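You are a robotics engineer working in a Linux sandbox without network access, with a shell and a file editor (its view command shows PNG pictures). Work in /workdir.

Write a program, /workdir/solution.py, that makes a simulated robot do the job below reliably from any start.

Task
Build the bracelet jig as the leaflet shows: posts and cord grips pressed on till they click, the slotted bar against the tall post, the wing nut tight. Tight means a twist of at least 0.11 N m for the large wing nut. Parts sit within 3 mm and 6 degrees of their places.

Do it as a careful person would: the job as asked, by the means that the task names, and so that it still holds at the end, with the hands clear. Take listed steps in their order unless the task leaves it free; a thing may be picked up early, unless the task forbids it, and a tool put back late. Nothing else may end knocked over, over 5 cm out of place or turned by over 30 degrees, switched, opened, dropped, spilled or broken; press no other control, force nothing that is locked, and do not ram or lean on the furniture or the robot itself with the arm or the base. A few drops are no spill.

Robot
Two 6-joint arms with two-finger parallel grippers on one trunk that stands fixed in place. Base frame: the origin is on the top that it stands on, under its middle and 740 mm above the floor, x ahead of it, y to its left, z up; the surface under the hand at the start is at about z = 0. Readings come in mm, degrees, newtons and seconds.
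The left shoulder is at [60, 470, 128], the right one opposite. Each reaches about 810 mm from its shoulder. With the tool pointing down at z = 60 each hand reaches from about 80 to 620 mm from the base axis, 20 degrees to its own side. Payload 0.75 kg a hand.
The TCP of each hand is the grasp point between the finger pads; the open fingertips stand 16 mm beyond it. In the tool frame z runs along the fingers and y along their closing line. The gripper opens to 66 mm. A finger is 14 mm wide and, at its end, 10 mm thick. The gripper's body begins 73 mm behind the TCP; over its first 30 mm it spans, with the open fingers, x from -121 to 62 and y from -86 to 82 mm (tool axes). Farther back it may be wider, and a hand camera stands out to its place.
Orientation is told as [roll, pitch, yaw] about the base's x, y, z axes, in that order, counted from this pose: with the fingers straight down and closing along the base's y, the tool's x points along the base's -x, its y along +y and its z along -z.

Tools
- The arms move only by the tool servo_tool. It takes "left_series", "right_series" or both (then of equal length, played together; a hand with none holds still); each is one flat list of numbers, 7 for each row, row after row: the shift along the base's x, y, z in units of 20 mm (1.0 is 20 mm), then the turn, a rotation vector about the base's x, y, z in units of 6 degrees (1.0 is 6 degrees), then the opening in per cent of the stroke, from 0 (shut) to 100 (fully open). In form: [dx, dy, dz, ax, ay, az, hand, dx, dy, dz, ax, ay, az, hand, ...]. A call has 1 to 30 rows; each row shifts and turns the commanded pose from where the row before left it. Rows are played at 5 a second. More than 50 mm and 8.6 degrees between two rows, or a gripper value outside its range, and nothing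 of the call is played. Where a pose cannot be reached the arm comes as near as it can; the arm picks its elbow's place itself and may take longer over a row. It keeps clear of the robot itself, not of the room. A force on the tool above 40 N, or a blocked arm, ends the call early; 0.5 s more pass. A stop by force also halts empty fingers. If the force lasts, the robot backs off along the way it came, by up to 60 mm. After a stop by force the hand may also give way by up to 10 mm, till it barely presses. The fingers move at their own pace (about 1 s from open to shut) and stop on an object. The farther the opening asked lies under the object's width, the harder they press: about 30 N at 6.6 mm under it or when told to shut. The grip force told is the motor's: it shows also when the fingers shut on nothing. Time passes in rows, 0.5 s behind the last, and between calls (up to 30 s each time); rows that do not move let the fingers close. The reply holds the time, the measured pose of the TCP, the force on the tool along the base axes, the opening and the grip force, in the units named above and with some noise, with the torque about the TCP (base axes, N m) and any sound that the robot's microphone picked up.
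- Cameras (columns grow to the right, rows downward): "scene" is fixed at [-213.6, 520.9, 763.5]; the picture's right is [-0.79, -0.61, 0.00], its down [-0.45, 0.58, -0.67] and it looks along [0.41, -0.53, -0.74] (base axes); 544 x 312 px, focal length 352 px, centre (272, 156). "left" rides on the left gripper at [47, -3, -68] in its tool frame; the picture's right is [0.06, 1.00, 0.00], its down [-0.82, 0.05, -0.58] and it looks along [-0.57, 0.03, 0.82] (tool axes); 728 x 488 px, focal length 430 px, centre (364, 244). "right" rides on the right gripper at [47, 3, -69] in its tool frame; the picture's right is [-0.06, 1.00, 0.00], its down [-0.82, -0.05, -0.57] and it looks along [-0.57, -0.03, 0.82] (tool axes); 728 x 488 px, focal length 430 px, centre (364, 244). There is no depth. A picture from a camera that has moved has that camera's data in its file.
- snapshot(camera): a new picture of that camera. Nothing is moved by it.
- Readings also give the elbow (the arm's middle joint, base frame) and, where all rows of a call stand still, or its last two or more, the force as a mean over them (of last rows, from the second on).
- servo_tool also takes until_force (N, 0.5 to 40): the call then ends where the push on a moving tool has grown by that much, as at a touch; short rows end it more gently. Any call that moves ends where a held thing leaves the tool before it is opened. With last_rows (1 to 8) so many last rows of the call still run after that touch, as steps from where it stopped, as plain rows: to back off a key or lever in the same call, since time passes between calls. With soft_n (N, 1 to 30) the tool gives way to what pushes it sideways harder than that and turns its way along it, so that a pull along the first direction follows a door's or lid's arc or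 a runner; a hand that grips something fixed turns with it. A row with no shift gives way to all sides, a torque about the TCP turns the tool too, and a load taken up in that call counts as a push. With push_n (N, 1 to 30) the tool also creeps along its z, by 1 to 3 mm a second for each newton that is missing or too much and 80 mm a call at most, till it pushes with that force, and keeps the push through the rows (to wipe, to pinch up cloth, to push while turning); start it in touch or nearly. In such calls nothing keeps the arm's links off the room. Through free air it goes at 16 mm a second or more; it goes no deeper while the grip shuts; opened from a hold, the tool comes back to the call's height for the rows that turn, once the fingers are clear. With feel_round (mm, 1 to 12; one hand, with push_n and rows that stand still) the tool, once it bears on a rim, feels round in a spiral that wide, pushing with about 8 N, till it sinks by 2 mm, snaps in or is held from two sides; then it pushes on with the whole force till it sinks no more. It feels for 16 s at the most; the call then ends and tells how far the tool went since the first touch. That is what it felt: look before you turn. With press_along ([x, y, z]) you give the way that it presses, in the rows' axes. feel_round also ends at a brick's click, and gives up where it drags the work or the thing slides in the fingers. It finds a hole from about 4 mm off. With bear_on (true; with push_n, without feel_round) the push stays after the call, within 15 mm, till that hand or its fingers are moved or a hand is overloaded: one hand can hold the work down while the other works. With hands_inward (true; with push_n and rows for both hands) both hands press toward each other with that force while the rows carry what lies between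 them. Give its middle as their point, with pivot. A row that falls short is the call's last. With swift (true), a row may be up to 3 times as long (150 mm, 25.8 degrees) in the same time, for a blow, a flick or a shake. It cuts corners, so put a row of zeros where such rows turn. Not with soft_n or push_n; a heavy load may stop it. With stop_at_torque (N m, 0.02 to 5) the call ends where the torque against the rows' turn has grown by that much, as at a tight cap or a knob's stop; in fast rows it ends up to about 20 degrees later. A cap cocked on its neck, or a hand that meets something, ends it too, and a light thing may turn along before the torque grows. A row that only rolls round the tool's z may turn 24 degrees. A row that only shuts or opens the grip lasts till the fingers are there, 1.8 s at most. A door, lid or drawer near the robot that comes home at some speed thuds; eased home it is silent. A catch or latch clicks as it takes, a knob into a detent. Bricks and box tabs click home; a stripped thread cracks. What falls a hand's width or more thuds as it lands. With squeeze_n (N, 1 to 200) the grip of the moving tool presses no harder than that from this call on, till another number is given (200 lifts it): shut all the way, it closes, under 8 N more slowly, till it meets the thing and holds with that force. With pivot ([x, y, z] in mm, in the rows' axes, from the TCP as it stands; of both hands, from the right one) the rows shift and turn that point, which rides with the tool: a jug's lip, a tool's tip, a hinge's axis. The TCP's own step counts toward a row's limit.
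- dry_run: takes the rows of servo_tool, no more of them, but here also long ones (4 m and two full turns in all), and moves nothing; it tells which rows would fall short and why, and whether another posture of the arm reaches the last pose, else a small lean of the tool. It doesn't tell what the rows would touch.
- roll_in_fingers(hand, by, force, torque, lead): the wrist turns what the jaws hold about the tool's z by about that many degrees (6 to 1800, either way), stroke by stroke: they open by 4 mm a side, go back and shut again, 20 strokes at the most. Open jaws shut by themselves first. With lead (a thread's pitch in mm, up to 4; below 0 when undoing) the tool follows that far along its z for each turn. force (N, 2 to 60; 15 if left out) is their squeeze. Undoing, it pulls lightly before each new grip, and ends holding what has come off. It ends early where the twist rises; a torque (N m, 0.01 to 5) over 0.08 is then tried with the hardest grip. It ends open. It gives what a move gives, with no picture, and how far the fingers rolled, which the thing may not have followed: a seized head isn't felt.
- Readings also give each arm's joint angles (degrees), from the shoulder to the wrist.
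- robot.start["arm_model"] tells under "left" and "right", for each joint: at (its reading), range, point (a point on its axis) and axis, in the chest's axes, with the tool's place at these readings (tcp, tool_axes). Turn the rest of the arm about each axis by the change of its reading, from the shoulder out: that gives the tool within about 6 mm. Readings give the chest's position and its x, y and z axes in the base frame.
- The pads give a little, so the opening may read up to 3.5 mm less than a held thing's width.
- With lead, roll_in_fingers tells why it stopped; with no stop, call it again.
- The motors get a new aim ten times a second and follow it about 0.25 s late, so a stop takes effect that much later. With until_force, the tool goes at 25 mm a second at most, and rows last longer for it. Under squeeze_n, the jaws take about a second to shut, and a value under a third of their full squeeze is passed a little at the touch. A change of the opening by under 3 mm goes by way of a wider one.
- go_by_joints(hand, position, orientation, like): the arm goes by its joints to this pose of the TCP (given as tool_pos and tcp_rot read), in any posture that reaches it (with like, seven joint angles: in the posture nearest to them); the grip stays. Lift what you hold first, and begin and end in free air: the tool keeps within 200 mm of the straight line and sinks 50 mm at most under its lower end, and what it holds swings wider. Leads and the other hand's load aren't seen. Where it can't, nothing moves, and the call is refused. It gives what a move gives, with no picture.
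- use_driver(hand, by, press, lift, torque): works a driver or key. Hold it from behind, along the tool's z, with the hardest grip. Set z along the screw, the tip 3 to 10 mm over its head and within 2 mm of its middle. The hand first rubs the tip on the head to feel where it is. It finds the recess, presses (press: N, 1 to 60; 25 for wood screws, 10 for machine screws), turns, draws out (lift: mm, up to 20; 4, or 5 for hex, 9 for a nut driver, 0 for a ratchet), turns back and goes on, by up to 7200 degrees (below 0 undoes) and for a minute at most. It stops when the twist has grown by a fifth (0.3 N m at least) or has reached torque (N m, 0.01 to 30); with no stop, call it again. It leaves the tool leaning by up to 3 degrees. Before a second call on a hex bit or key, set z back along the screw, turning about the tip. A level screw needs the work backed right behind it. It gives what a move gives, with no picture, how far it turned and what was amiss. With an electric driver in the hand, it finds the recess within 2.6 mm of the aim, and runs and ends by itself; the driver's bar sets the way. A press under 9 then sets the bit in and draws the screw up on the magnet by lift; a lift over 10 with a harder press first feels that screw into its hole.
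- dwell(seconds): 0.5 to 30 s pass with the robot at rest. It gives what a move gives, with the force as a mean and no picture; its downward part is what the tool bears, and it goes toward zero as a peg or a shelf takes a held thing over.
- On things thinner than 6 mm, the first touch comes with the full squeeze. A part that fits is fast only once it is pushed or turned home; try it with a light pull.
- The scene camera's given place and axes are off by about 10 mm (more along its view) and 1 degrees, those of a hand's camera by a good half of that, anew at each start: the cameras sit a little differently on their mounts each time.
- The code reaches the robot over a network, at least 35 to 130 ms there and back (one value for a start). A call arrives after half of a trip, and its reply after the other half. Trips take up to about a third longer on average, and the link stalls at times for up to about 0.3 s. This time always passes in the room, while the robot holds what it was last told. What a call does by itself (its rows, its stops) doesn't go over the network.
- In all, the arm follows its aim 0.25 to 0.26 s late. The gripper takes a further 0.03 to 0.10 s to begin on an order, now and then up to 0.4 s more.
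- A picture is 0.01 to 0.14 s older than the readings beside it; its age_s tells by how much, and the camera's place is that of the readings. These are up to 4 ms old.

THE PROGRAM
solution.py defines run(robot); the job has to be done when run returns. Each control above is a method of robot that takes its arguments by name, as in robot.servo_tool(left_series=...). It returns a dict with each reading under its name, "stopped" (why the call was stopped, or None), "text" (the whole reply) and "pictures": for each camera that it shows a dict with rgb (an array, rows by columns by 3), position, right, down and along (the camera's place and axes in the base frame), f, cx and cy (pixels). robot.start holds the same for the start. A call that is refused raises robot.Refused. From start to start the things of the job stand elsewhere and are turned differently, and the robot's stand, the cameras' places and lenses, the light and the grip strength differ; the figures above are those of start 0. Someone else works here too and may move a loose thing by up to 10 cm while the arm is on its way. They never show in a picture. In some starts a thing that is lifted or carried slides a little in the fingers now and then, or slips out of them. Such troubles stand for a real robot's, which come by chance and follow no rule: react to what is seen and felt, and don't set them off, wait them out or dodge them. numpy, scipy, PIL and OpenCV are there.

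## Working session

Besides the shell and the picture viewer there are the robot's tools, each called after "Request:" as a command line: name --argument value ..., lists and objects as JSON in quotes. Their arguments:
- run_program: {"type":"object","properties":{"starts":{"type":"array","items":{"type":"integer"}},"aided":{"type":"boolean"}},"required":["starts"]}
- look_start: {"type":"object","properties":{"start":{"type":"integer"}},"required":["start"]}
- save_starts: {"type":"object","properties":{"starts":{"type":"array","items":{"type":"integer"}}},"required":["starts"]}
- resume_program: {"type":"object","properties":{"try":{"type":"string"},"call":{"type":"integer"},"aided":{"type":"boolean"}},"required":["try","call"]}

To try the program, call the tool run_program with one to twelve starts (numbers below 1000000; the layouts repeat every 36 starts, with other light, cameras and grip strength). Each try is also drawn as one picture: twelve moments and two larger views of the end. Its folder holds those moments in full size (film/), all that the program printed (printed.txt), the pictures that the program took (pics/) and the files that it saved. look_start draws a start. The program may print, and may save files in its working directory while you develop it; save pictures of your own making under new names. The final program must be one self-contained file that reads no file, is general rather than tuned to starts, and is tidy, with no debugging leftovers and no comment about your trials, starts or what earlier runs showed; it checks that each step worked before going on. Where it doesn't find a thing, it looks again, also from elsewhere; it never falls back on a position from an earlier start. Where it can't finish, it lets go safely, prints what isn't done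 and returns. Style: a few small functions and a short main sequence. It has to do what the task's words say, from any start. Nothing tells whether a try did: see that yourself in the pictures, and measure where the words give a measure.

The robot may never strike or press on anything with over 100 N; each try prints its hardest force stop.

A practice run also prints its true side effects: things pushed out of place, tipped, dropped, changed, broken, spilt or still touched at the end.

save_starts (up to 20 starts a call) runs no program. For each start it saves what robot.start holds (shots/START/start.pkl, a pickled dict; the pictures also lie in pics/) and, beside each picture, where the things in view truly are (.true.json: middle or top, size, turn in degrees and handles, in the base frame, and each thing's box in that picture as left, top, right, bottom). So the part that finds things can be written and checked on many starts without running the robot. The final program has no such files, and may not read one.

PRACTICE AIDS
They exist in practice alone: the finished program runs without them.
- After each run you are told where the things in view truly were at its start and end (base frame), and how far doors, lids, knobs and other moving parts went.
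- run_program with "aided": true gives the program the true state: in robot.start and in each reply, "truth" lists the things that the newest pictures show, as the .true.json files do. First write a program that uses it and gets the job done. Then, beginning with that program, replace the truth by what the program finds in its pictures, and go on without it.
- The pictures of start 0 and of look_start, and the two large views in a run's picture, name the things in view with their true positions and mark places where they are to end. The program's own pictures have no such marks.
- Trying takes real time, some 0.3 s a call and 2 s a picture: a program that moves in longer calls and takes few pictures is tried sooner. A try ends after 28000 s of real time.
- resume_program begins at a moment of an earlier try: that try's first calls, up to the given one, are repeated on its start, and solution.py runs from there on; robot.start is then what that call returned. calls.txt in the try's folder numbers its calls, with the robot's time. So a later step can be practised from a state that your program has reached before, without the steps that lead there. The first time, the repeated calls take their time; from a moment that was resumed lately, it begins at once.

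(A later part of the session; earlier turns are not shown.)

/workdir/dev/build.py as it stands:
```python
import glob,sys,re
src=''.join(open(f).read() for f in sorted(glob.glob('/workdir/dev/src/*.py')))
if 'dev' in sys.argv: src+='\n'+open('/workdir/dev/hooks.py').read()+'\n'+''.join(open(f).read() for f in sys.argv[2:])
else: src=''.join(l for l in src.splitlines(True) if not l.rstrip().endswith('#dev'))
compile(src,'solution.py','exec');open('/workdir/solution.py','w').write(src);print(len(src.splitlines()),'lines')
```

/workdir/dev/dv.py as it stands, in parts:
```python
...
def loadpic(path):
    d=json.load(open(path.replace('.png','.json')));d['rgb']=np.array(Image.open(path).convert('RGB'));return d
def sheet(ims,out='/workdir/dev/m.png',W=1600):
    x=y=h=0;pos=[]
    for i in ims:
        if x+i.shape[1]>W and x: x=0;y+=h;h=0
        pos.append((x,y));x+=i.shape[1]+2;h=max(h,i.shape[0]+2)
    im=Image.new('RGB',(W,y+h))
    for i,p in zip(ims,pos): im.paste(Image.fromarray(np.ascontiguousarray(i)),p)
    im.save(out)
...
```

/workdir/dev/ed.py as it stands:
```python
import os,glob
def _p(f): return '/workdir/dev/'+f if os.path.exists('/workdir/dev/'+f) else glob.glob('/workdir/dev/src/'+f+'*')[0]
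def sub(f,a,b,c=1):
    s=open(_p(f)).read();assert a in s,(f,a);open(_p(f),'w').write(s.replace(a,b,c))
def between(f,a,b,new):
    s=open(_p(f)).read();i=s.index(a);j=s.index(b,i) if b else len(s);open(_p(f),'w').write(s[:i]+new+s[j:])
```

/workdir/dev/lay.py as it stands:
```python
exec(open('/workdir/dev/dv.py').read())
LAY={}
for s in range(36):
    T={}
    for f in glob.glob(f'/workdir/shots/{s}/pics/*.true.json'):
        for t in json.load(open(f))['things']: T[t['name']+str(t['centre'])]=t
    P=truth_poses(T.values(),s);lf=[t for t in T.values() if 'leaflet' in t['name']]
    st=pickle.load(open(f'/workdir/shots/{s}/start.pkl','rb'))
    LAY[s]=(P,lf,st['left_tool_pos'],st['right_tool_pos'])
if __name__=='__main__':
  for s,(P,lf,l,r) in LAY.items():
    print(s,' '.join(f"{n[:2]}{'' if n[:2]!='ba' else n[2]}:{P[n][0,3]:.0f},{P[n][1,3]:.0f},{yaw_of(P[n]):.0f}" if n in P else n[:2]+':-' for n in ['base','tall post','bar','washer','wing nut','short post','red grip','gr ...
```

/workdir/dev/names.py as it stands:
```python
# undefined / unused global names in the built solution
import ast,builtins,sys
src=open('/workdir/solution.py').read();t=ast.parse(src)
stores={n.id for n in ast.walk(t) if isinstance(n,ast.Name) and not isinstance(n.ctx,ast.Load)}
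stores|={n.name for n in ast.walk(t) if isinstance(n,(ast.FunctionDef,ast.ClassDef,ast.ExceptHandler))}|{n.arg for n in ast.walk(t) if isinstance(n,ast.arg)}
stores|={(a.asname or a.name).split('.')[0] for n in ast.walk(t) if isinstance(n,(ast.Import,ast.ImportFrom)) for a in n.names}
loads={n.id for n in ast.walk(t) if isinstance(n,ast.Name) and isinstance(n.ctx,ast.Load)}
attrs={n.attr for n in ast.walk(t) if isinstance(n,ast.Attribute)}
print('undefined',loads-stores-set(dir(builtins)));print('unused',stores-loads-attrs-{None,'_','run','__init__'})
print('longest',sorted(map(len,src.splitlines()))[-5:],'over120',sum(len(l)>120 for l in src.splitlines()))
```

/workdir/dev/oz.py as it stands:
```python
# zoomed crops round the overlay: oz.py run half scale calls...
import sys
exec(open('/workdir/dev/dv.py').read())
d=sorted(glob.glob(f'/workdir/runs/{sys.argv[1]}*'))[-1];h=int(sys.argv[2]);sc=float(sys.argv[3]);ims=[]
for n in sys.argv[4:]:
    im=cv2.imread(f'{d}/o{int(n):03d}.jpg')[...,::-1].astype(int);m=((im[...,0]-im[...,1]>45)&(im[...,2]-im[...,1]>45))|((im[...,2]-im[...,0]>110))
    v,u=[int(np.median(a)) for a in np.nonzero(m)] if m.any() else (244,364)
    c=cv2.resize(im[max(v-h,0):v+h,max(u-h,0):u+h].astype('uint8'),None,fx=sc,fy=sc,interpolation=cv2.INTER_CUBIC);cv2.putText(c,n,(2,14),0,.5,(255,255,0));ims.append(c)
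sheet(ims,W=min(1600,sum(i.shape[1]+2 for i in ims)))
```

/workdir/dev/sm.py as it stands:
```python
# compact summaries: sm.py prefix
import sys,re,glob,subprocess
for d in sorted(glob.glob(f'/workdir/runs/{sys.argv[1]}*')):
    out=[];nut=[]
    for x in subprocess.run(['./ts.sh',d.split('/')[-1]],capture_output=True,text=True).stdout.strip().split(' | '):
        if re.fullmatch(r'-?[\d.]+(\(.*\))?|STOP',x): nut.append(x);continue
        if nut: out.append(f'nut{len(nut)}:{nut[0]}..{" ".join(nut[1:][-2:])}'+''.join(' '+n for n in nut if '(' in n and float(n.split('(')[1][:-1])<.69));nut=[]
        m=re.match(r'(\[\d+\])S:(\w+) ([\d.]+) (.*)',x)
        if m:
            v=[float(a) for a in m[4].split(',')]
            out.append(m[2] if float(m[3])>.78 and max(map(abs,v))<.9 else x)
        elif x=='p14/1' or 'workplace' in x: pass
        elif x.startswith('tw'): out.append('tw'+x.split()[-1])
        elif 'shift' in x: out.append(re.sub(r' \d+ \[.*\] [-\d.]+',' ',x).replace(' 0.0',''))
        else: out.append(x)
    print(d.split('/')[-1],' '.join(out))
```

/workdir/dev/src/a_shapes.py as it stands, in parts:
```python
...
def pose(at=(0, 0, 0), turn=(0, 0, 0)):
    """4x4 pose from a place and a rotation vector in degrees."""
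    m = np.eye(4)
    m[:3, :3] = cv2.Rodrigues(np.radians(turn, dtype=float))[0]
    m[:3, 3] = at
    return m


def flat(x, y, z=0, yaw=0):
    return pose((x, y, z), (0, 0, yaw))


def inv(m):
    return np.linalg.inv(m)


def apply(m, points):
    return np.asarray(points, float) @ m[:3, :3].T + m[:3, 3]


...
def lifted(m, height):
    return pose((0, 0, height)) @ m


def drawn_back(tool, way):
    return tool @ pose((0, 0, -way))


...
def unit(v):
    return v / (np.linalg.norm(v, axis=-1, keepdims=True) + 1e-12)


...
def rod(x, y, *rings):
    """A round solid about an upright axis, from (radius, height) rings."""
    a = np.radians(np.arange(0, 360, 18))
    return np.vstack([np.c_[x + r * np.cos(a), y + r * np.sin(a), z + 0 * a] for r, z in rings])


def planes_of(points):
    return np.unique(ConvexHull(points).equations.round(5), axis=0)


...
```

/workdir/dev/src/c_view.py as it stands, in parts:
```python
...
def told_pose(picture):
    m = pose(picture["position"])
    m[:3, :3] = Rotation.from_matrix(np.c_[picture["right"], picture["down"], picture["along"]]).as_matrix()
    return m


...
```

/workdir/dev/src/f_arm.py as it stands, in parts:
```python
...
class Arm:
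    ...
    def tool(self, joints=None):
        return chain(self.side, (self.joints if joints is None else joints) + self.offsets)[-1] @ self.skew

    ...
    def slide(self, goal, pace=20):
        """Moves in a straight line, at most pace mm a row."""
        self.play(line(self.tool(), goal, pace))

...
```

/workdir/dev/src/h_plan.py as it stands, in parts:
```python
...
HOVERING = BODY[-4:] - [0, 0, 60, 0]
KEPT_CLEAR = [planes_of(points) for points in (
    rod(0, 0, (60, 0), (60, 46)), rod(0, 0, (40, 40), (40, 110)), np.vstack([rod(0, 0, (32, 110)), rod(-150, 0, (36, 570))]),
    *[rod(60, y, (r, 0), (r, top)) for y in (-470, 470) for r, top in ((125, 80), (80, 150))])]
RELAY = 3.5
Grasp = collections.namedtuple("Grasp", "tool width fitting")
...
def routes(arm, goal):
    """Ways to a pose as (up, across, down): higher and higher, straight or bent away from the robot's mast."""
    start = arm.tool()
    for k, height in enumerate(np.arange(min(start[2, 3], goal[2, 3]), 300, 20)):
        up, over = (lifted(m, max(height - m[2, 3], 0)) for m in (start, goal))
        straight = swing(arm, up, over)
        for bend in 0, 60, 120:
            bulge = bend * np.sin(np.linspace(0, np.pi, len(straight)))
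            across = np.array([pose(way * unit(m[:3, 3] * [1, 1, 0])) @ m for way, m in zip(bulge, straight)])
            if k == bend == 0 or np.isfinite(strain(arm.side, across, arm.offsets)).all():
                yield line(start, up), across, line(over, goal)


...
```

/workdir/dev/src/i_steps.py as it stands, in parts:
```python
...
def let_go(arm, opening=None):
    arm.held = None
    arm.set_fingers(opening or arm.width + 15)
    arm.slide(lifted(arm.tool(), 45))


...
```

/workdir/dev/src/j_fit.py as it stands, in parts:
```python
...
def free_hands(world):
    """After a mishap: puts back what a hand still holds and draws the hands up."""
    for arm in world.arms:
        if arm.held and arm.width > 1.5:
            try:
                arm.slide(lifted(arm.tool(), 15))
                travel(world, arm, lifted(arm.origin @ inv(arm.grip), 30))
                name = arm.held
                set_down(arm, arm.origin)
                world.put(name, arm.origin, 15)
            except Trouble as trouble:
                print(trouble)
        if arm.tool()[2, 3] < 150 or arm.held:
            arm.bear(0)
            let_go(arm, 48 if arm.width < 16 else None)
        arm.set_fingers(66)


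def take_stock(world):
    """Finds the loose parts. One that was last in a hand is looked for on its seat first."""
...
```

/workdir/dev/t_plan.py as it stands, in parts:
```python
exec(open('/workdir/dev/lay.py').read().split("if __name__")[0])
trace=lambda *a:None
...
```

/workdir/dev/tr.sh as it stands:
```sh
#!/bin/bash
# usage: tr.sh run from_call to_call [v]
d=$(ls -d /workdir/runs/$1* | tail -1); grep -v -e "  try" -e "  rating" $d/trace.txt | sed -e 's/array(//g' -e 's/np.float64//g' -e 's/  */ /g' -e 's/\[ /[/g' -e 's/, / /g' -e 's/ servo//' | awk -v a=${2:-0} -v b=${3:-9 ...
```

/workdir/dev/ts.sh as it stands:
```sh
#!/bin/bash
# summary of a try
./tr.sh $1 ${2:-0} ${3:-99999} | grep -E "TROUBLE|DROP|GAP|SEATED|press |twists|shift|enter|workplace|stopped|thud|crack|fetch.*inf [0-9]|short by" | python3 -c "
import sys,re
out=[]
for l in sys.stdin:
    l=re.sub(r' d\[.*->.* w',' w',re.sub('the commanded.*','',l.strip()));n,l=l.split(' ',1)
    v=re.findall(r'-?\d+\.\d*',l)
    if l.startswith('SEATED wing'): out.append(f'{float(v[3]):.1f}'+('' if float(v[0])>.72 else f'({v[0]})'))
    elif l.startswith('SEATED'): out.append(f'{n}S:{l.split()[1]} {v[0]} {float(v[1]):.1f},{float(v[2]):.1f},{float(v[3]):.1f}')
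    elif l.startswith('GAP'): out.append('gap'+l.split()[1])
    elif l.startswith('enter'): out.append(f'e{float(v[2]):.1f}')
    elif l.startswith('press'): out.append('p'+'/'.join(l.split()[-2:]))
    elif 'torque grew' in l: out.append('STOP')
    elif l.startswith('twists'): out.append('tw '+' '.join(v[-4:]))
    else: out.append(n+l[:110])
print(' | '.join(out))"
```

Request:
run_program --starts '[109,112,93,96,97,101]' --aided true

```text
start 109: the program ran to its end; ended at 191 s after 79 calls; force stops 0; side effects: none; picture: runs/062_start109/film.png
truly, at the start (base frame, mm): ruled jig base middle [192.0, -50.0, 27.0], turned -173.0 degrees; slotted jig bar middle [194.0, 113.0, 12.0], turned -167.0 degrees; nylon washer middle [166.0, -162.0, 18.0], turned -97.0 degrees; tall jig post middle [-46.0, -93.0, 29.0], turned 121.0 degrees; large wing nut middle [298.0, -170.0, 8.0], turned 53.0 degrees; short jig post middle [123.0, 16.0, 23.0], turned 62.0 degrees; cord grip middle [27.0, 194.0, 12.0], turned 159.0 degrees; cord grip middle [57.0, -330.0, 12.0], turned -98.0 degrees; jig leaflet middle [472.0, 94.0, 133.0], turned -93.0 degrees; hardware rest middle [163.0, -189.0, 8.0], turned -97.0 degrees
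truly, at the end (base frame, mm): ruled jig base middle [192.0, -50.0, 27.0], turned -173.0 degrees; slotted jig bar middle [194.0, 113.0, 12.0], turned -167.0 degrees; nylon washer middle [166.0, -162.0, 18.0], turned -97.0 degrees; tall jig post middle [-46.0, -95.0, 29.0], turned 121.0 degrees; large wing nut middle [298.0, -170.0, 8.0], turned 53.0 degrees; short jig post middle [123.0, 16.0, 23.0], turned 62.0 degrees; cord grip middle [27.0, 194.0, 12.0], turned 159.0 degrees; cord grip middle [57.0, -330.0, 12.0], turned -98.0 degrees; hardware rest middle [163.0, -189.0, 8.0], turned -97.0 degrees; sealed paste pot middle [500.0, 500.0, 42.0], turned -90.0 degrees
the right arm has no free way
the right arm was stopped: out of reach
the right arm was stopped: out of reach
the right arm was stopped: out of reach
the right arm was stopped: out of reach
the right arm was stopped: out of reach
the right arm was stopped: out of reach
the right arm was stopped: out of reach
Not done: tall post, bar, washer, wing nut, short post, red grip, green grip

start 112: the program ran to its end; ended at 1115 s after 447 calls; force stops 0; side effects: none; picture: runs/062_start112/film.png
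truly, at the start (base frame, mm): ruled jig base middle [171.0, -144.0, 27.0], turned 89.0 degrees; slotted jig bar middle [233.0, 119.0, 12.0], turned 99.0 degrees; nylon washer middle [255.0, -197.0, 18.0], turned -108.0 degrees; tall jig post middle [65.0, -156.0, 29.0], turned 138.0 degrees; large wing nut middle [309.0, -37.0, 8.0], turned 3.0 degrees; short jig post middle [87.0, 41.0, 23.0], turned -152.0 degrees; cord grip middle [145.0, 173.0, 12.0], turned 56.0 degrees; cord grip middle [97.0, -310.0, 12.0], turned 62.0 degrees; jig leaflet middle [491.0, -45.0, 133.0], turned -93.0 degrees; hardware rest middle [247.0, -223.0, 8.0], turned -108.0 degrees
truly, at the end (base frame, mm): ruled jig base middle [181.0, -96.0, 27.0], turned -17.0 degrees; slotted jig bar middle [189.0, -99.0, 41.0], turned -17.0 degrees; nylon washer middle [220.0, -108.0, 42.0], turned 180.0 degrees; tall jig post middle [90.0, -67.0, 59.0], turned -17.0 degrees; large wing nut middle [221.0, -108.0, 52.0], turned -55.0 degrees; short jig post middle [271.0, -124.0, 65.0], turned -16.0 degrees; cord grip middle [90.0, -67.0, 90.0], turned 163.0 degrees; cord grip middle [271.0, -124.0, 90.0], turned -17.0 degrees; hardware rest middle [246.0, -223.0, 8.0], turned -108.0 degrees; sealed paste pot middle [550.0, 500.0, 42.0], turned -90.0 degrees; masking tape roll middle [570.0, 400.0, 12.0], turned -90.0 degrees
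The jig is built.

start 93: the program ran to its end; ended at 1167 s after 476 calls; force stops 0; side effects: none; picture: runs/062_start93/film.png
truly, at the start (base frame, mm): ruled jig base middle [90.0, 50.0, 27.0], turned -90.0 degrees; slotted jig bar middle [213.0, 77.0, 12.0], turned 106.0 degrees; nylon washer middle [242.0, -120.0, 18.0], turned -90.0 degrees; tall jig post middle [137.0, -142.0, 29.0], turned 53.0 degrees; large wing nut middle [159.0, -70.0, 8.0], turned -85.0 degrees; short jig post middle [0.0, 102.0, 23.0], turned -29.0 degrees; cord grip middle [43.0, 279.0, 12.0], turned -2.0 degrees; cord grip middle [265.0, -249.0, 12.0], turned -76.0 degrees; jig leaflet middle [448.0, 55.0, 133.0], turned -103.0 degrees; hardware rest middle [242.0, -147.0, 8.0], turned -90.0 degrees; masking tape roll middle [570.0, 450.0, 12.0], turned -90.0 degrees
truly, at the end (base frame, mm): ruled jig base middle [99.0, 114.0, 27.0], turned 74.0 degrees; slotted jig bar middle [101.0, 123.0, 41.0], turned 73.0 degrees; nylon washer middle [111.0, 154.0, 42.0], turned 5.0 degrees; tall jig post middle [72.0, 23.0, 59.0], turned 73.0 degrees; large wing nut middle [111.0, 155.0, 52.0], turned -81.0 degrees; short jig post middle [126.0, 205.0, 65.0], turned 74.0 degrees; cord grip middle [72.0, 23.0, 90.0], turned 74.0 degrees; cord grip middle [126.0, 205.0, 90.0], turned -106.0 degrees; sealed paste pot middle [550.0, 550.0, 42.0], turned -90.0 degrees; masking tape roll middle [570.0, 450.0, 12.0], turned -90.0 degrees; hardware rest middle [242.0, -147.0, 8.0], turned -90.0 degrees
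The jig is built.

start 96: the program ran to its end; ended at 1061 s after 425 calls; force stops 0; side effects: none; picture: runs/062_start96/film.png
truly, at the start (base frame, mm): ruled jig base middle [129.0, -51.0, 27.0], turned -93.0 degrees; slotted jig bar middle [265.0, 124.0, 12.0], turned 77.0 degrees; tall jig post middle [115.0, -205.0, 29.0], turned -128.0 degrees; short jig post middle [189.0, 136.0, 23.0], turned -36.0 degrees; cord grip middle [136.0, 279.0, 12.0], turned -11.0 degrees; cord grip middle [295.0, -313.0, 12.0], turned 77.0 degrees; jig leaflet middle [502.0, -92.0, 133.0], turned -91.0 degrees; hardware rest middle [242.0, -87.0, 8.0], turned -56.0 degrees; masking tape roll middle [570.0, 400.0, 12.0], turned -90.0 degrees
truly, at the end (base frame, mm): ruled jig base middle [128.0, -48.0, 27.0], turned -96.0 degrees; slotted jig bar middle [127.0, -57.0, 41.0], turned -96.0 degrees; nylon washer middle [123.0, -90.0, 42.0], turned 92.0 degrees; tall jig post middle [138.0, 47.0, 59.0], turned 84.0 degrees; large wing nut middle [124.0, -89.0, 52.0], turned 56.0 degrees; short jig post middle [118.0, -142.0, 65.0], turned -95.0 degrees; cord grip middle [138.0, 47.0, 90.0], turned -96.0 degrees; cord grip middle [118.0, -142.0, 90.0], turned -96.0 degrees; sealed paste pot middle [550.0, 500.0, 42.0], turned -90.0 degrees; masking tape roll middle [570.0, 400.0, 12.0], turned -90.0 degrees; hardware rest middle [242.0, -87.0, 8.0], turned -56.0 degrees
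The jig is built.

start 97: the program ran to its end; ended at 1194 s after 500 calls; force stops 0; side effects: none; picture: runs/062_start97/film.png
truly, at the start (base frame, mm): ruled jig base middle [90.0, -50.0, 27.0], turned -90.0 degrees; slotted jig bar middle [272.0, 12.0, 12.0], turned 25.0 degrees; nylon washer middle [263.0, -97.0, 18.0], turned -125.0 degrees; tall jig post middle [14.0, -115.0, 29.0], turned -49.0 degrees; short jig post middle [37.0, 114.0, 23.0], turned -150.0 degrees; cord grip middle [208.0, 269.0, 12.0], turned 140.0 degrees; cord grip middle [56.0, -240.0, 12.0], turned -54.0 degrees; jig leaflet middle [506.0, -61.0, 133.0], turned -90.0 degrees; hardware rest middle [248.0, -119.0, 8.0], turned -125.0 degrees; masking tape roll middle [570.0, 350.0, 12.0], turned -90.0 degrees
truly, at the end (base frame, mm): ruled jig base middle [135.0, -124.0, 27.0], turned -73.0 degrees; slotted jig bar middle [138.0, -133.0, 41.0], turned -73.0 degrees; tall jig post middle [107.0, -33.0, 59.0], turned 107.0 degrees; short jig post middle [163.0, -215.0, 65.0], turned 107.0 degrees; cord grip middle [107.0, -33.0, 90.0], turned -73.0 degrees; cord grip middle [163.0, -215.0, 90.0], turned 106.0 degrees; sealed paste pot middle [550.0, 450.0, 42.0], turned -90.0 degrees; masking tape roll middle [570.0, 350.0, 12.0], turned -90.0 degrees; hardware rest middle [247.0, -120.0, 8.0], turned -125.0 degrees
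The jig is built.

start 101: the program ran to its end; ended at 1436 s after 621 calls; force stops 0; side effects: none; picture: runs/062_start101/film.png
truly, at the start (base frame, mm): ruled jig base middle [90.0, -50.0, 27.0], turned -90.0 degrees; slotted jig bar middle [232.0, 2.0, 12.0], turned 157.0 degrees; tall jig post middle [53.0, -252.0, 29.0], turned 129.0 degrees; short jig post middle [127.0, 104.0, 23.0], turned 14.0 degrees; cord grip middle [199.0, 273.0, 12.0], turned 62.0 degrees; cord grip middle [118.0, -291.0, 12.0], turned -14.0 degrees; hardware rest middle [271.0, -210.0, 8.0], turned -113.0 degrees; jig leaflet middle [491.0, -135.0, 133.0], turned -81.0 degrees; masking tape roll middle [570.0, 350.0, 12.0], turned -90.0 degrees
truly, at the end (base frame, mm): ruled jig base middle [152.0, -91.0, 27.0], turned -51.0 degrees; slotted jig bar middle [158.0, -97.0, 41.0], turned -51.0 degrees; nylon washer middle [178.0, -123.0, 42.0], turned 82.0 degrees; tall jig post middle [92.0, -17.0, 59.0], turned 129.0 degrees; large wing nut middle [178.0, -123.0, 52.0], turned 141.0 degrees; short jig post middle [211.0, -164.0, 65.0], turned -51.0 degrees; cord grip middle [92.0, -17.0, 90.0], turned 129.0 degrees; cord grip middle [211.0, -164.0, 90.0], turned -51.0 degrees; hardware rest middle [271.0, -210.0, 8.0], turned -113.0 degrees; sealed paste pot middle [550.0, 450.0, 42.0], turned -90.0 degrees; masking tape roll middle [570.0, 350.0, 12.0], turned -90.0 degrees; jig leaflet middle [491.0, -135.0, 133.0], turned -81.0 degrees
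The jig is built.
```

```bash
cd /workdir/dev; python3 sm.py 062 | cut -c1-330; W=330 ./tr.sh 062_start109 28 79 v | grep -v "found\|CHECKP\|#[0-9]* l n5" | cut -c1-330 | sed -n '1,200p' | grep -B1 -A0 "option\|short by\|TROUB\|grip\|look" | tail -32
```

```text
062_start101 [28]shift base  e7.0 tall gap0 bar e8.5 [136]S:washer 0.86 0.1,0.5,-1.0 [136]shift wing nut  101.0 [160]shift wing nut  e5.6 nut6:5.1..2.9 2.1 gap0 bar nut9:1.6..STOP -0.6 tw0.19 nut1:-0.5.. tw0.2 nut1:-0.6.. tw0.21 nut1:-0.4.. tw0.2 nut1:-0.0.. tw0.3 e7.6 short e3.1 red e4.2 green
062_start109 [42]TROUBLE the right arm has no free way [55]TROUBLE the right arm was stopped: out of reach [59]TROUBLE the right arm was stopped: out of reach [63]TROUBLE the right arm was stopped: out of reach [67]TROUBLE the right arm was stopped: out of reach [71]TROUBLE the right arm was stopped: out of reach [75]TROUBLE the
062_start112 [28]shift base  e5.2 tall gap0 bar e7.3 washer e7.9 e5.7 nut9:5.8..2.9 2.4 gap0 bar nut6:1.9..STOP 0.8 tw0.32 e7.3 short e4.0 red e3.1 [441]S:green 0.83 2.7,-0.1,-1.2
062_start93 [29]shift base  e4.2 tall gap0 bar e5.7 washer e7.4 nut7:5.5..3.2 2.6 gap0 bar nut8:2.3..STOP -0.5 tw0.29 e7.0 short e3.1 red [418]shift green grip  e5.5 green
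062_start96 e5.1 tall gap0 bar e6.8 washer e5.0 nut9:6.2..2.6 2.1 gap0 bar nut6:1.8..STOP 0.0 tw0.27 e5.5 short e4.5 red e3.9 green
062_start97 [28]shift base  e4.7 tall gap0 bar e8.8 [143]S:washer 0.85 0.2,-0.1,-0.9 e5.5 nut5:5.5..3.0 2.5 gap0 bar nut10:2.2..STOP -0.5 tw0.28 [371]shift short post  e8.1 short e4.9 red e5.1 green
[42] look None None
--
[42] travel right [286.37 -43.52 112.99] -8.25
[42] TROUBLE the right arm has no free way
--
 #54 r n5 d[0. 0. 0.] -> [-51.9 -92.4 92.0] [-1.1 -2.6 -150.9] F[0.8 -3.5 -1.8] Tz-0.04 w47.1 
 #55 r n7 d[-0.3 0. 50.7] -> [-51.6 -93.0 93.7] [-0.7 -2.7 -150.9] F[1.4 -3.5 -3.2] Tz-0.02 w47.1 right hand out of reach approached as far as the arm can: row 1 (row 1: the arm would meet the robot's body; short by 16.0 mm and 1.0 degrees)
[55] TROUBLE the right arm was stopped: out of reach
--
 #58 r n5 d[-0. 0. 0.] -> [-51.7 -92.2 94.9] [-0.9 -2.6 -150.9] F[-1.9 3.3 -1.8] Tz0.03 w62.0 
 #59 r n7 d[-0.4 -0.1 50.7] -> [-51.7 -92.1 94.9] [-0.9 -2.6 -150.9] F[-1.2 2.9 -0.2] Tz0.01 w62.0 right hand out of reach approached as far as the arm can: row 1 (row 1: the arm would meet the robot's body; short by 21.0 mm and 1.0 degrees)
[59] TROUBLE the right arm was stopped: out of reach
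--
 #62 r n5 d[0. 0. 0.] -> [-51.4 -91.6 95.4] [-1.0 -2.5 -150.8] F[0.0 2.8 -1.8] Tz-0.02 w66.1 
 #63 r n7 d[-0.4 -0.2 50.7] -> [-51.4 -91.6 95.5] [-1.0 -2.5 -150.8] F[-0.6 2.4 -1.4] Tz0.0 w66.1 right hand out of reach approached as far as the arm can: row 1 (row 1: the arm would meet the robot's body; short by 20.0 mm and 1.0 degrees)
[63] TROUBLE the right arm was stopped: out of reach
--
 #66 r n5 d[0. 0. 0.] -> [-51.4 -91.6 95.8] [-1.1 -2.5 -150.8] F[-0.7 2.1 -0.7] Tz0.01 w66.1 
 #67 r n7 d[-0.4 -0.2 50.7] -> [-51.4 -91.6 95.8] [-1.1 -2.5 -150.8] F[-1.4 1.8 -1.2] Tz-0.03 w66.1 right hand out of reach approached as far as the arm can: row 1 (row 1: the arm would meet the robot's body; short by 20.0 mm and 1.0 degrees)
[67] TROUBLE the right arm was stopped: out of reach
--
 #70 r n5 d[0. 0. 0.] -> [-51.3 -92.0 96.0] [-1.1 -2.4 -150.8] F[-0.7 2.1 -0.8] Tz0.0 w66.1 
 #71 r n7 d[-0.5 -0.2 50.7] -> [-51.3 -92.0 96.1] [-1.1 -2.4 -150.8] F[-0.6 2.0 -1.6] Tz-0.01 w66.1 right hand out of reach approached as far as the arm can: row 1 (row 1: the arm would meet the robot's body; short by 20.0 mm and 1.0 degrees)
[71] TROUBLE the right arm was stopped: out of reach
--
 #74 r n5 d[0. 0. 0.] -> [-51.3 -92.0 96.3] [-1.1 -2.4 -150.8] F[-0.5 2.0 -0.1] Tz-0.01 w66.1 
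 #75 r n7 d[-0.5 -0.2 50.7] -> [-51.3 -92.0 96.3] [-1.1 -2.4 -150.8] F[0.0 1.0 -0.7] Tz0.01 w66.1 right hand out of reach approached as far as the arm can: row 1 (row 1: the arm would meet the robot's body; short by 22.0 mm and 1.0 degrees)
[75] TROUBLE the right arm was stopped: out of reach
--
 #78 r n5 d[0. 0. 0.] -> [-51.2 -91.8 96.7] [-1.2 -2.4 -150.8] F[-0.3 0.7 -1.4] Tz-0.03 w66.1 
 #79 r n7 d[-0.4 -0.2 50.7] -> [-51.2 -91.8 96.8] [-1.2 -2.4 -150.8] F[-0.4 1.0 -0.1] Tz0.01 w66.1 right hand out of reach approached as far as the arm can: row 1 (row 1: the arm would meet the robot's body; short by 21.0 mm and 1.0 degrees)
[79] TROUBLE the right arm was stopped: out of reach
```

```bash
cd /workdir/dev; python3 - <<'E'
from ed import *
between('h_','KEPT_CLEAR = [','RELAY = 3.5','''MAST = np.vstack([rod(0, 0, (32, 110)), rod(-150, 0, (36, 570))])
KEPT_CLEAR = [planes_of(points) for points in (
    rod(0, 0, (60, 0), (60, 46)), rod(0, 0, (40, 40), (40, 110)), np.vstack([MAST, MAST - [0, 0, 160]]),
    *[rod(60, y, (r, 0), (r, top)) for y in (-470, 470) for r, top in ((125, 80), (80, 150))])]
''')
sub('h_','''pose(way * unit(m[:3, 3] * [1, 1, 0])) @ m for way, m in zip(bulge, straight)''','''outward(m, way) for m, way in zip(straight, bulge)''')
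sub('a_','''def drawn_back(''','''def outward(m, way):
    """The pose moved away from the robot's middle."""
    return pose(way * unit(m[:3, 3] * [1, 1, 0])) @ m


def drawn_back(''')
sub('j_','''            let_go(arm, 48 if arm.width < 16 else None)
''','''            try:
                let_go(arm, 48 if arm.width < 16 else None)
            except Trouble:
                arm.slide(lifted(outward(arm.tool(), 40), 20))
''')
E
python3 t_plan.py 1 9 15 21 28 2 25 | sed 's/ta:\|ba:\|wa:\|wi:\|sh:\|re:\|gr://g' | cut -c1-200; W=200 ./tr.sh 062_start112 425 441 | grep -v truth | cut -c1-170; python3 oz.py 062_start112 130 2 441
```

```text
1 wp 15.2>18.7; 3 r42/10 2 l42/0 3 r22/0 1 r33/0 1 r18/0 2 l24/10 3 r49/10!6 9s
9 wp inf>17.1; MV bas l42/0(210,0,-30) 1 r18/10 1 l42/0 3 r22/0 1 r33/0 2 l42/10 1 l24/0 1 r24/0 8s
15 wp inf>29.9; MV bas l42/0(160,90,-90) 2 l18/10 2 l42/0 3 r22/0 2 r33/0 4 l42/10 4 l24/20!4 1 r24/0 8s
21 wp inf>24.4; MV bas l42/0(110,120,75) 1 r18/0 2 l42/0 7 r22/20 2 l33/0 1 l18/10 2 l24/0 inf MV gre r24/0(185,-30,90) 1 l24/0 13s
28 wp inf>31.2; MV bas r42/20!-11(110,-150,-75) 1 r18/0 2 r42/0 3 r22/0 2 r33/0 3 r18/20 2 l24/0 1 r24/0 8s
2 wp inf>24.6; MV bas r42/0(135,-30,-75) 1 r18/10 1 l42/0 3 r22/0 1 r33/0 4 l42/20 2 l49/10 1 r24/0 10s
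25 wp inf>23.4; MV bas r42/0(135,-120,-75) 1 r18/0 1 r42/0 3 r22/0 3 r33/0 6 MV sho l18/0(210,0,90) 1 r18/0 1 l24/0 1 r24/0 14s
[426] held green grip [0.83 0.83 0.94] [-0.09 -0.03 0.35 -0.17 0.12 0.01]
[426] look base ([0.66 0.42]) [-1.12 0.61 -0.91 -0.5  -0.31 -0.64]))
[426] miss [2.22 -0.15 16.77 -0.52 -0.02 0.47]
[430] held green grip [0.77 0.94 0.94] [-1.51 -0.06 -0.59 -0.2 7.09 -0.18]
[430] look base ([0.81 0.36]) [-0.02 0.43 0.13 -0.01 0.15 -0.03]))
[430] miss [-2.51 -1.11 0.08 -0.46 7.42 -0.22]
[434] held green grip [0.9 0.9 0.9] [0.02 0. -0.02 -0.03 0.01 0.04]
[434] look base ([0.92 0.35]) [0.07 -0.79 0.42 -0.06 0.08 0.65]))
[434] miss [-0.31 0.05 -0.41 -0.37 0.04 -0.23]
[435] enter green grip [-0.85 -0.53 3.11]
 #437 r n7 d[-0. -2.3 -12.8] -> [275.8 -122.0 93.8] [-2.0 8.8 -16.0] F[-4.7 -6.5 15.9] Tz-0.05 w48.0 heard: snap
[437] press green grip 14 1
[441] look base ([0.86 0.69]) [-0.18 -0.37 -0.79 -0.49 0.44 0.19]))
[441] SEATED green grip 0.83 [2.71 -0.12 -1.21 -0.14 -6.21 -0.01]
[441] CHECKPOINT [0.4 0.1 0.1 -1.6 0.3 -0.4 -0.1 -0.2 -0.2 0.2 -0.5 -0. ] [-1.1 -0. 0.1 2.4 1.2 0.3 0. -0.2 -0.2 -0.3 -0.5 0. ]
```

```bash
cd /workdir/dev; grep -h "\] hub" ../runs/06[12]*/trace.txt | awk '{print int($3+.5)}' | sort -n | uniq -c | tr '\n' ' '; cat > t_tmp.py <<'E'
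exec(open('/workdir/dev/lay.py').read().rsplit("if __name__",1)[0])
ims=[]
for s in range(36):
    lf=LAY[s][1]
    if not lf: continue
    m=flat(*lf[0]['centre'][:2],0,lf[0]['yaw']);best=None
    corners=apply(m,[(-210,38,265),(210,38,265),(210,-96,0),(-210,-96,0)])
    for f in glob.glob(f'/workdir/shots/{s}/pics/000_*.png'):
        p=loadpic(f);T=told_pose(p);c=apply(inv(T),corners)
        if c[:,2].min()<10: continue
        uv=c[:,:2]/c[:,2:]*p['f']+[p['cx'],p['cy']]
        H=cv2.getPerspectiveTransform(np.float32(uv),np.float32([(0,0),(260,0),(260,180),(0,180)]))
        im=cv2.warpPerspective(p['rgb'],H,(260,180));q=(im.sum(2)>0).mean()
        if best is None or q>best[0]: best=q,im
    im=best[1].copy();cv2.putText(im,str(s),(2,12),0,.45,(255,0,0));ims.append(im)
sheet(ims)
E
python3 t_tmp.py
```

```text
      1 1       4 2       9 10     102 11      53 12 
```

View /workdir/dev/m.png

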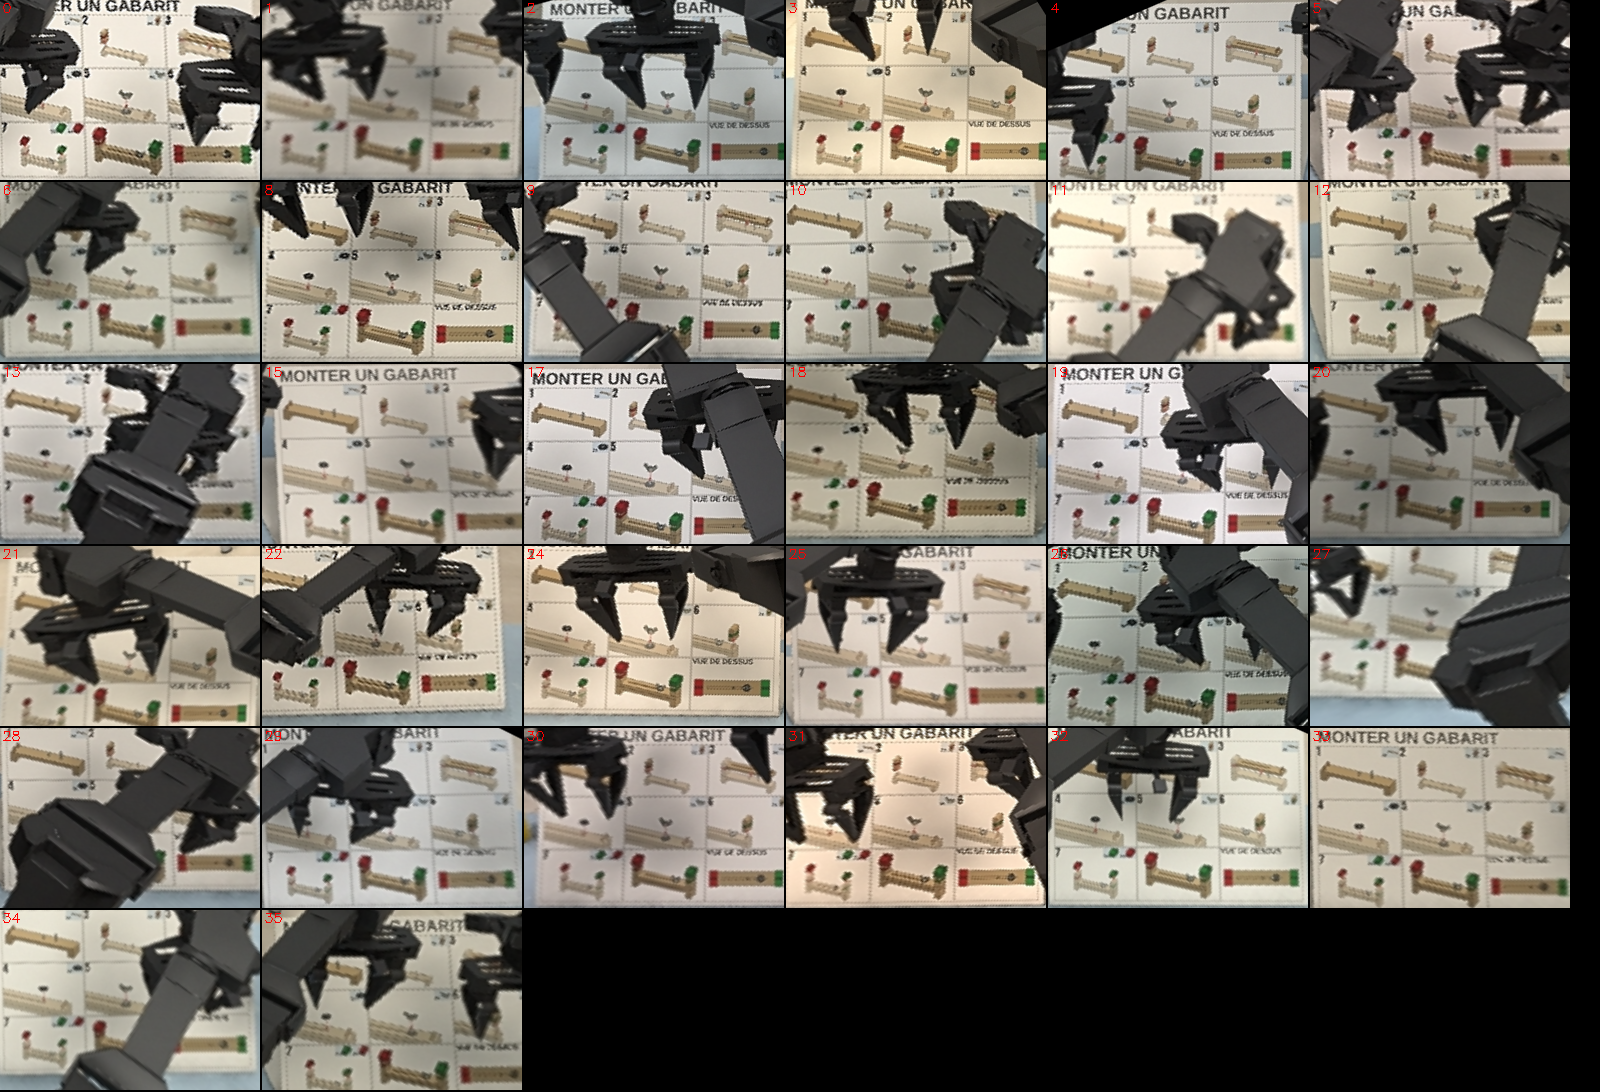

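```bash
cd /workdir/runs; grep -H "TROUBLE" 04[4-9]*/trace.txt 05*/trace.txt 06*/trace.txt | grep -v "test drop\|out of reach\|no free way" | sed 's/\/trace.txt//; s/_start/\//; s/TROUBLE //' | cut -c1-110 | awk '{printf "%s | ", $0} END {print ""}' | cut -c1-5000; ls -d 04[4-9]* 05* 06* | wc -l; cd ../dev; python3 build.py; python3 names.py | cut -c1-200
```

```text
044/29:[121] no way to bring the wing nut to its seat | 044/29:[177] the left arm was stopped: stopped in row 1 (left hand): the force on the tool passed its limit at | 044/29:[208] no way to bring the wing nut to its seat | 044/29:[238] no way to bring the wing nut to its seat | 045/11:[60] the right arm was stopped: stopped in row 6 (right hand): the held thing left the tool; the comman | 045/11:[422] the bar does not stay against the tall post | 045/11:[490] the base is not where it was | 045/11:[584] the bar does not stay against the tall post | 045/11:[679] the bar does not stay against the tall post | 045/11:[818] the base is not where it was | 045/11:[935] the bar does not stay against the tall post | 045/11:[1046] the bar does not stay against the tall post | 045/11:[1153] the bar does not stay against the tall post | 045/11:[1263] the bar does not stay against the tall post | 045/29:[174] the wing nut is not where it was | 045/29:[211] the wing nut is not where it was | 045/29:[247] the wing nut is not where it was | 045/29:[293] the right arm was stopped: stopped in row 4 (right hand): the held thing left the tool; the comma | 045/29:[355] the wing nut is not where it was | 045/29:[389] the wing nut is not where it was | 045/29:[423] the wing nut is not where it was | 045/29:[706] the wing nut is not on its seat | 045/29:[821] not found: wing nut | 045/29:[905] not found: wing nut | 048/11:[39] the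 right arm was stopped: stopped in row 20 (right hand): the held thing left the tool; the comma | 048/11:[71] no way to bring the tall post to its seat | 048/11:[101] no way to bring the tall post to its seat | 048/11:[131] no way to bring the tall post to its seat | 049/5:[293] not found: washer | 049/5:[377] not found: washer | 049/5:[461] not found: washer | 051/13:[87] the bar is not where it was | 051/9:[404] the red grip is not where it was | 052/18:[35] the base is not where it was | 053/137:[40] the right arm was stopped: stopped in row 7 (right hand): the held thing left the tool; the comma | 053/137:[186] the wing nut is not where it was | 053/137:[221] the wing nut cannot be taken as planned | 053/137:[265] the fingers did not close on the wing nut as they should | 053/137:[302] the wing nut cannot be taken as planned | 054/132:[466] Traceback (most recent call last): | 055/173:[151] the wing nut is not where it was | 055/173:[186] the wing nut cannot be taken as planned | 055/173:[230] the right arm was stopped: stopped in row 6 (right hand): the held thing left the tool; the comm | 055/173:[305] the fingers did not close on the wing nut as they should | 055/26:[34] the base is not where it was | 055/27:[98] the base is not where it was | 055/27:[178] the base is not where it was | 055/27:[258] the base is not where it was | 055/30:[420] the green grip is not where it was | 055/31:[123] the base is not where it was | 055/31:[229] the wing nut is not where it was | 055/31:[590] the green grip is not where it was | 056/173:[149] the fingers did not close on the wing nut as they should | 056/173:[235] not found: base | 057/173:[63] the wing nut slid in the fingers | 058/33:[198] the washer did not go onto its seat | 058/33:[243] the washer is not where it was |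 058/33:[283] the washer is not where it was | 058/33:[319] the washer is not where it was | 058/34:[210] the washer did not go onto its seat | 059/33:[32] the base is not where it was | 061/76:[145] the base is not where it was | 061/83:[404] the right arm was stopped: stopped in row 4 (right hand): the force on the tool passed its limit  | 061/94:[97] the washer is not where it was | 
67
1598 lines
undefined set()
unused set()
longest [127, 128, 130, 133, 138] over120 20
```

```bash
cd /workdir/dev; python3 sm.py 058 | cut -c1-500; W=150 ./tr.sh 058_start34 150 212 | grep -v "held\|truth\|travel" | tail -32
```

```text
058_start32 [28]shift base  e7.1 tall [124]S:bar 0.96 3.6,-0.0,-0.2 bar e7.5 [167]S:washer 0.92 0.1,-1.1,0.5 e5.3 nut6:4.8..2.9 2.2 [291]S:bar 0.97 2.7,-0.0,0.1 bar nut9:1.8..STOP -0.9 tw0.29 bar e4.0 short e4.2 red e4.5 green
058_start33 [29]shift base  e7.6 tall bar e12.8 e12.8 e12.7 e12.7 e12.5 e12.4 e12.5 e12.4 e12.3 e12.3 e12.6 e12.6 e12.7 e12.7 [198]TROUBLE the washer did not go onto its seat [243]TROUBLE the washer is not where it was [283]TROUBLE the washer is not where it was [319]TROUBLE the washer is not where it was
058_start34 [28]shift base  e6.1 tall bar e12.2 e12.2 e12.5 e12.5 e12.2 e12.2 e12.6 e12.6 e12.2 e12.2 e12.2 e12.2 e12.2 e12.1 [210]TROUBLE the washer did not go onto its seat e6.7 washer e5.5 nut6:5.6..3.3 2.5 [409]S:bar 0.96 6.2,-0.1,0.3 bar nut13:3.5..STOP 0.5 tw0.3 bar e4.1 short e4.8 red e2.7 green
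058_start35 [29]shift base  e5.9 tall bar e4.6 washer e5.3 nut6:4.9..2.6 2.1 [281]S:bar 0.88 -3.5,0.0,-0.3 nut9:2.3..STOP -0.7 tw0.27 [393]S:bar 0.93 9.4,0.3,-0.5 e8.7 short e3.3 red e4.7 green
[156] look base ([0.91 0.31]) [-0.  0.22 -0.04 0.03 -0.01 0.02]))
[156] miss [2.82 0.87 1.46 1.36 0.55 0.58]
[161] look base ([0.9  0.32]) [0.04 0.11 -0.19 -0.28 0.09 0.07]))
[161] miss [-0.07 -1.39 -0.76 -0.51 -0.19 0.31]
[164] look base ([0.9  0.31]) [-0.17 0.11 -0.11 0.01 0.05 0.02]))
[164] miss [0.36 -0.19 -0.17 -0.44 -0.54 0.51]
[165] enter washer [0.54 -0.36 12.58]
[166] enter washer [0.64 -0.16 12.58]
[168] look base ([0.9  0.31]) [0.  0.03 0.05 -0.02 0.03 -0.03]))
[168] miss [-0.85 -1.44 0.48 -0.32 -0.2 0.57]
[178] look base ([0.89 0.32]) [-0.11 0.11 0.38 0.14 0.08 0.1 ]))
[178] miss [-0.2 -1.97 -1.34 -0.55 0.07 -0.36]
[181] look base ([0.91 0.3 ]) [0.15 0.2  0.04 0.18 0.04 0.04]))
[181] miss [0.33 0.34 -1.58 0.37 0.09 -0.39]
[182] enter washer [0.28 0.21 12.18]
[183] enter washer [0.28 0.31 12.18]
[185] look base ([0.92 0.32]) [0.24 -0.01 -0.07 0.05 0.02 0.05]))
[185] miss [0.43 3.16 1.23 0.86 0.2 -0.39]
[194] look base ([0.9  0.33]) [0.04 0.22 -0.08 -0.03 -0.08 -0.07]))
[194] miss [-0.08 -1.34 2.13 -0.54 -0.19 -0.09]
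[200] look base ([0.9  0.33]) [-0.17 -0.04 0.14 0.19 0.01 0.06]))
[200] miss [0. -0.27 1.98 -0.42 -0.12 -0.03]
[201] enter washer [-0.58 -0.38 12.21]
[202] enter washer [-0.58 -0.38 12.21]
[204] look base ([0.9  0.34]) [-0.23 0.09 0.14 0.21 0.1  0.01]))
[204] miss [-0.55 -3. 1.14 -0.69 0.27 -0.09]
[207] look base ([0.91 0.31]) [0.14 0.14 -0.03 0.18 0.03 0.03]))
[207] miss [0.35 0.62 1.67 0.56 0.28 -0.05]
[208] enter washer [0.13 0.28 12.22]
[209] enter washer [0.23 0.38 12.12]
[210] TROUBLE the washer did not go onto its seat
[210] CHECKPOINT [0.2 0.4 0.1 0.9 0.5 -2.1 0. 0.1 -0. 0.2 -0.5 -0.1] [0.2 0.4 -0.4 -0.2 -0.7 -2.8 -0.9 -0.2 -0.1 -0.3 -0.4 -0.1]
```

```bash
cd /workdir/dev; W=170 ./tr.sh 058_start33 198 320 | grep "washer" | cut -c1-170 | head -20; cat oz.py | head -20; python3 oz.py 058_start33 110 2 243 283 319
```

```text
[198] TROUBLE the washer did not go onto its seat
[239] fetch washer 4.36
[239] option washer right 72 22 180.0 180.0
[243] look washer ([0.53 0.97]) [1.23 -1.01 -0.5  -0.03 -0.01 -4.71]))
[243] truth nylonwasher:[233,-129,14]y-97t24z[8,20]
[243] TROUBLE the washer is not where it was
[275] fetch washer 5.19
[275] option washer right 73 22 170.0 170.0
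[279] look washer ([0.76 0.98]) [1.04 -1.24 -0.44 -0.03 -0.04 -8.18]))
[279] truth nylonwasher:[233,-129,14]y-97t24z[8,20]
[283] look washer ([0.52 0.97]) [-0.31 0.14 -0.41 0.04 0.1  0.29]))
[283] truth nylonwasher:[233,-129,14]y-97t24z[8,20]
[283] TROUBLE the washer is not where it was
[315] fetch washer 5.15
[315] option washer right 72 22 180.0 180.0
[319] look washer ([0.49 0.97]) [1.81 -2.02 -0.13 -0.04 -0.02 -1.63]))
[319] truth nylonwasher:[233,-129,14]y-97t24z[8,20]
[319] TROUBLE the washer is not where it was
# zoomed crops round the overlay: oz.py run half scale calls...
import sys
exec(open('/workdir/dev/dv.py').read())
d=sorted(glob.glob(f'/workdir/runs/{sys.argv[1]}*'))[-1];h=int(sys.argv[2]);sc=float(sys.argv[3]);ims=[]
for n in sys.argv[4:]:
    im=cv2.imread(f'{d}/o{int(n):03d}.jpg')[...,::-1].astype(int);m=((im[...,0]-im[...,1]>45)&(im[...,2]-im[...,1]>45))|((im[...,2]-im[...,0]>110))
    v,u=[int(np.median(a)) for a in np.nonzero(m)] if m.any() else (244,364)
    c=cv2.resize(im[max(v-h,0):v+h,max(u-h,0):u+h].astype('uint8'),None,fx=sc,fy=sc,interpolation=cv2.INTER_CUBIC);cv2.putText(c,n,(2,14),0,.5,(255,255,0));ims.append(c)
sheet(ims,W=min(1600,sum(i.shape[1]+2 for i in ims)))
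```

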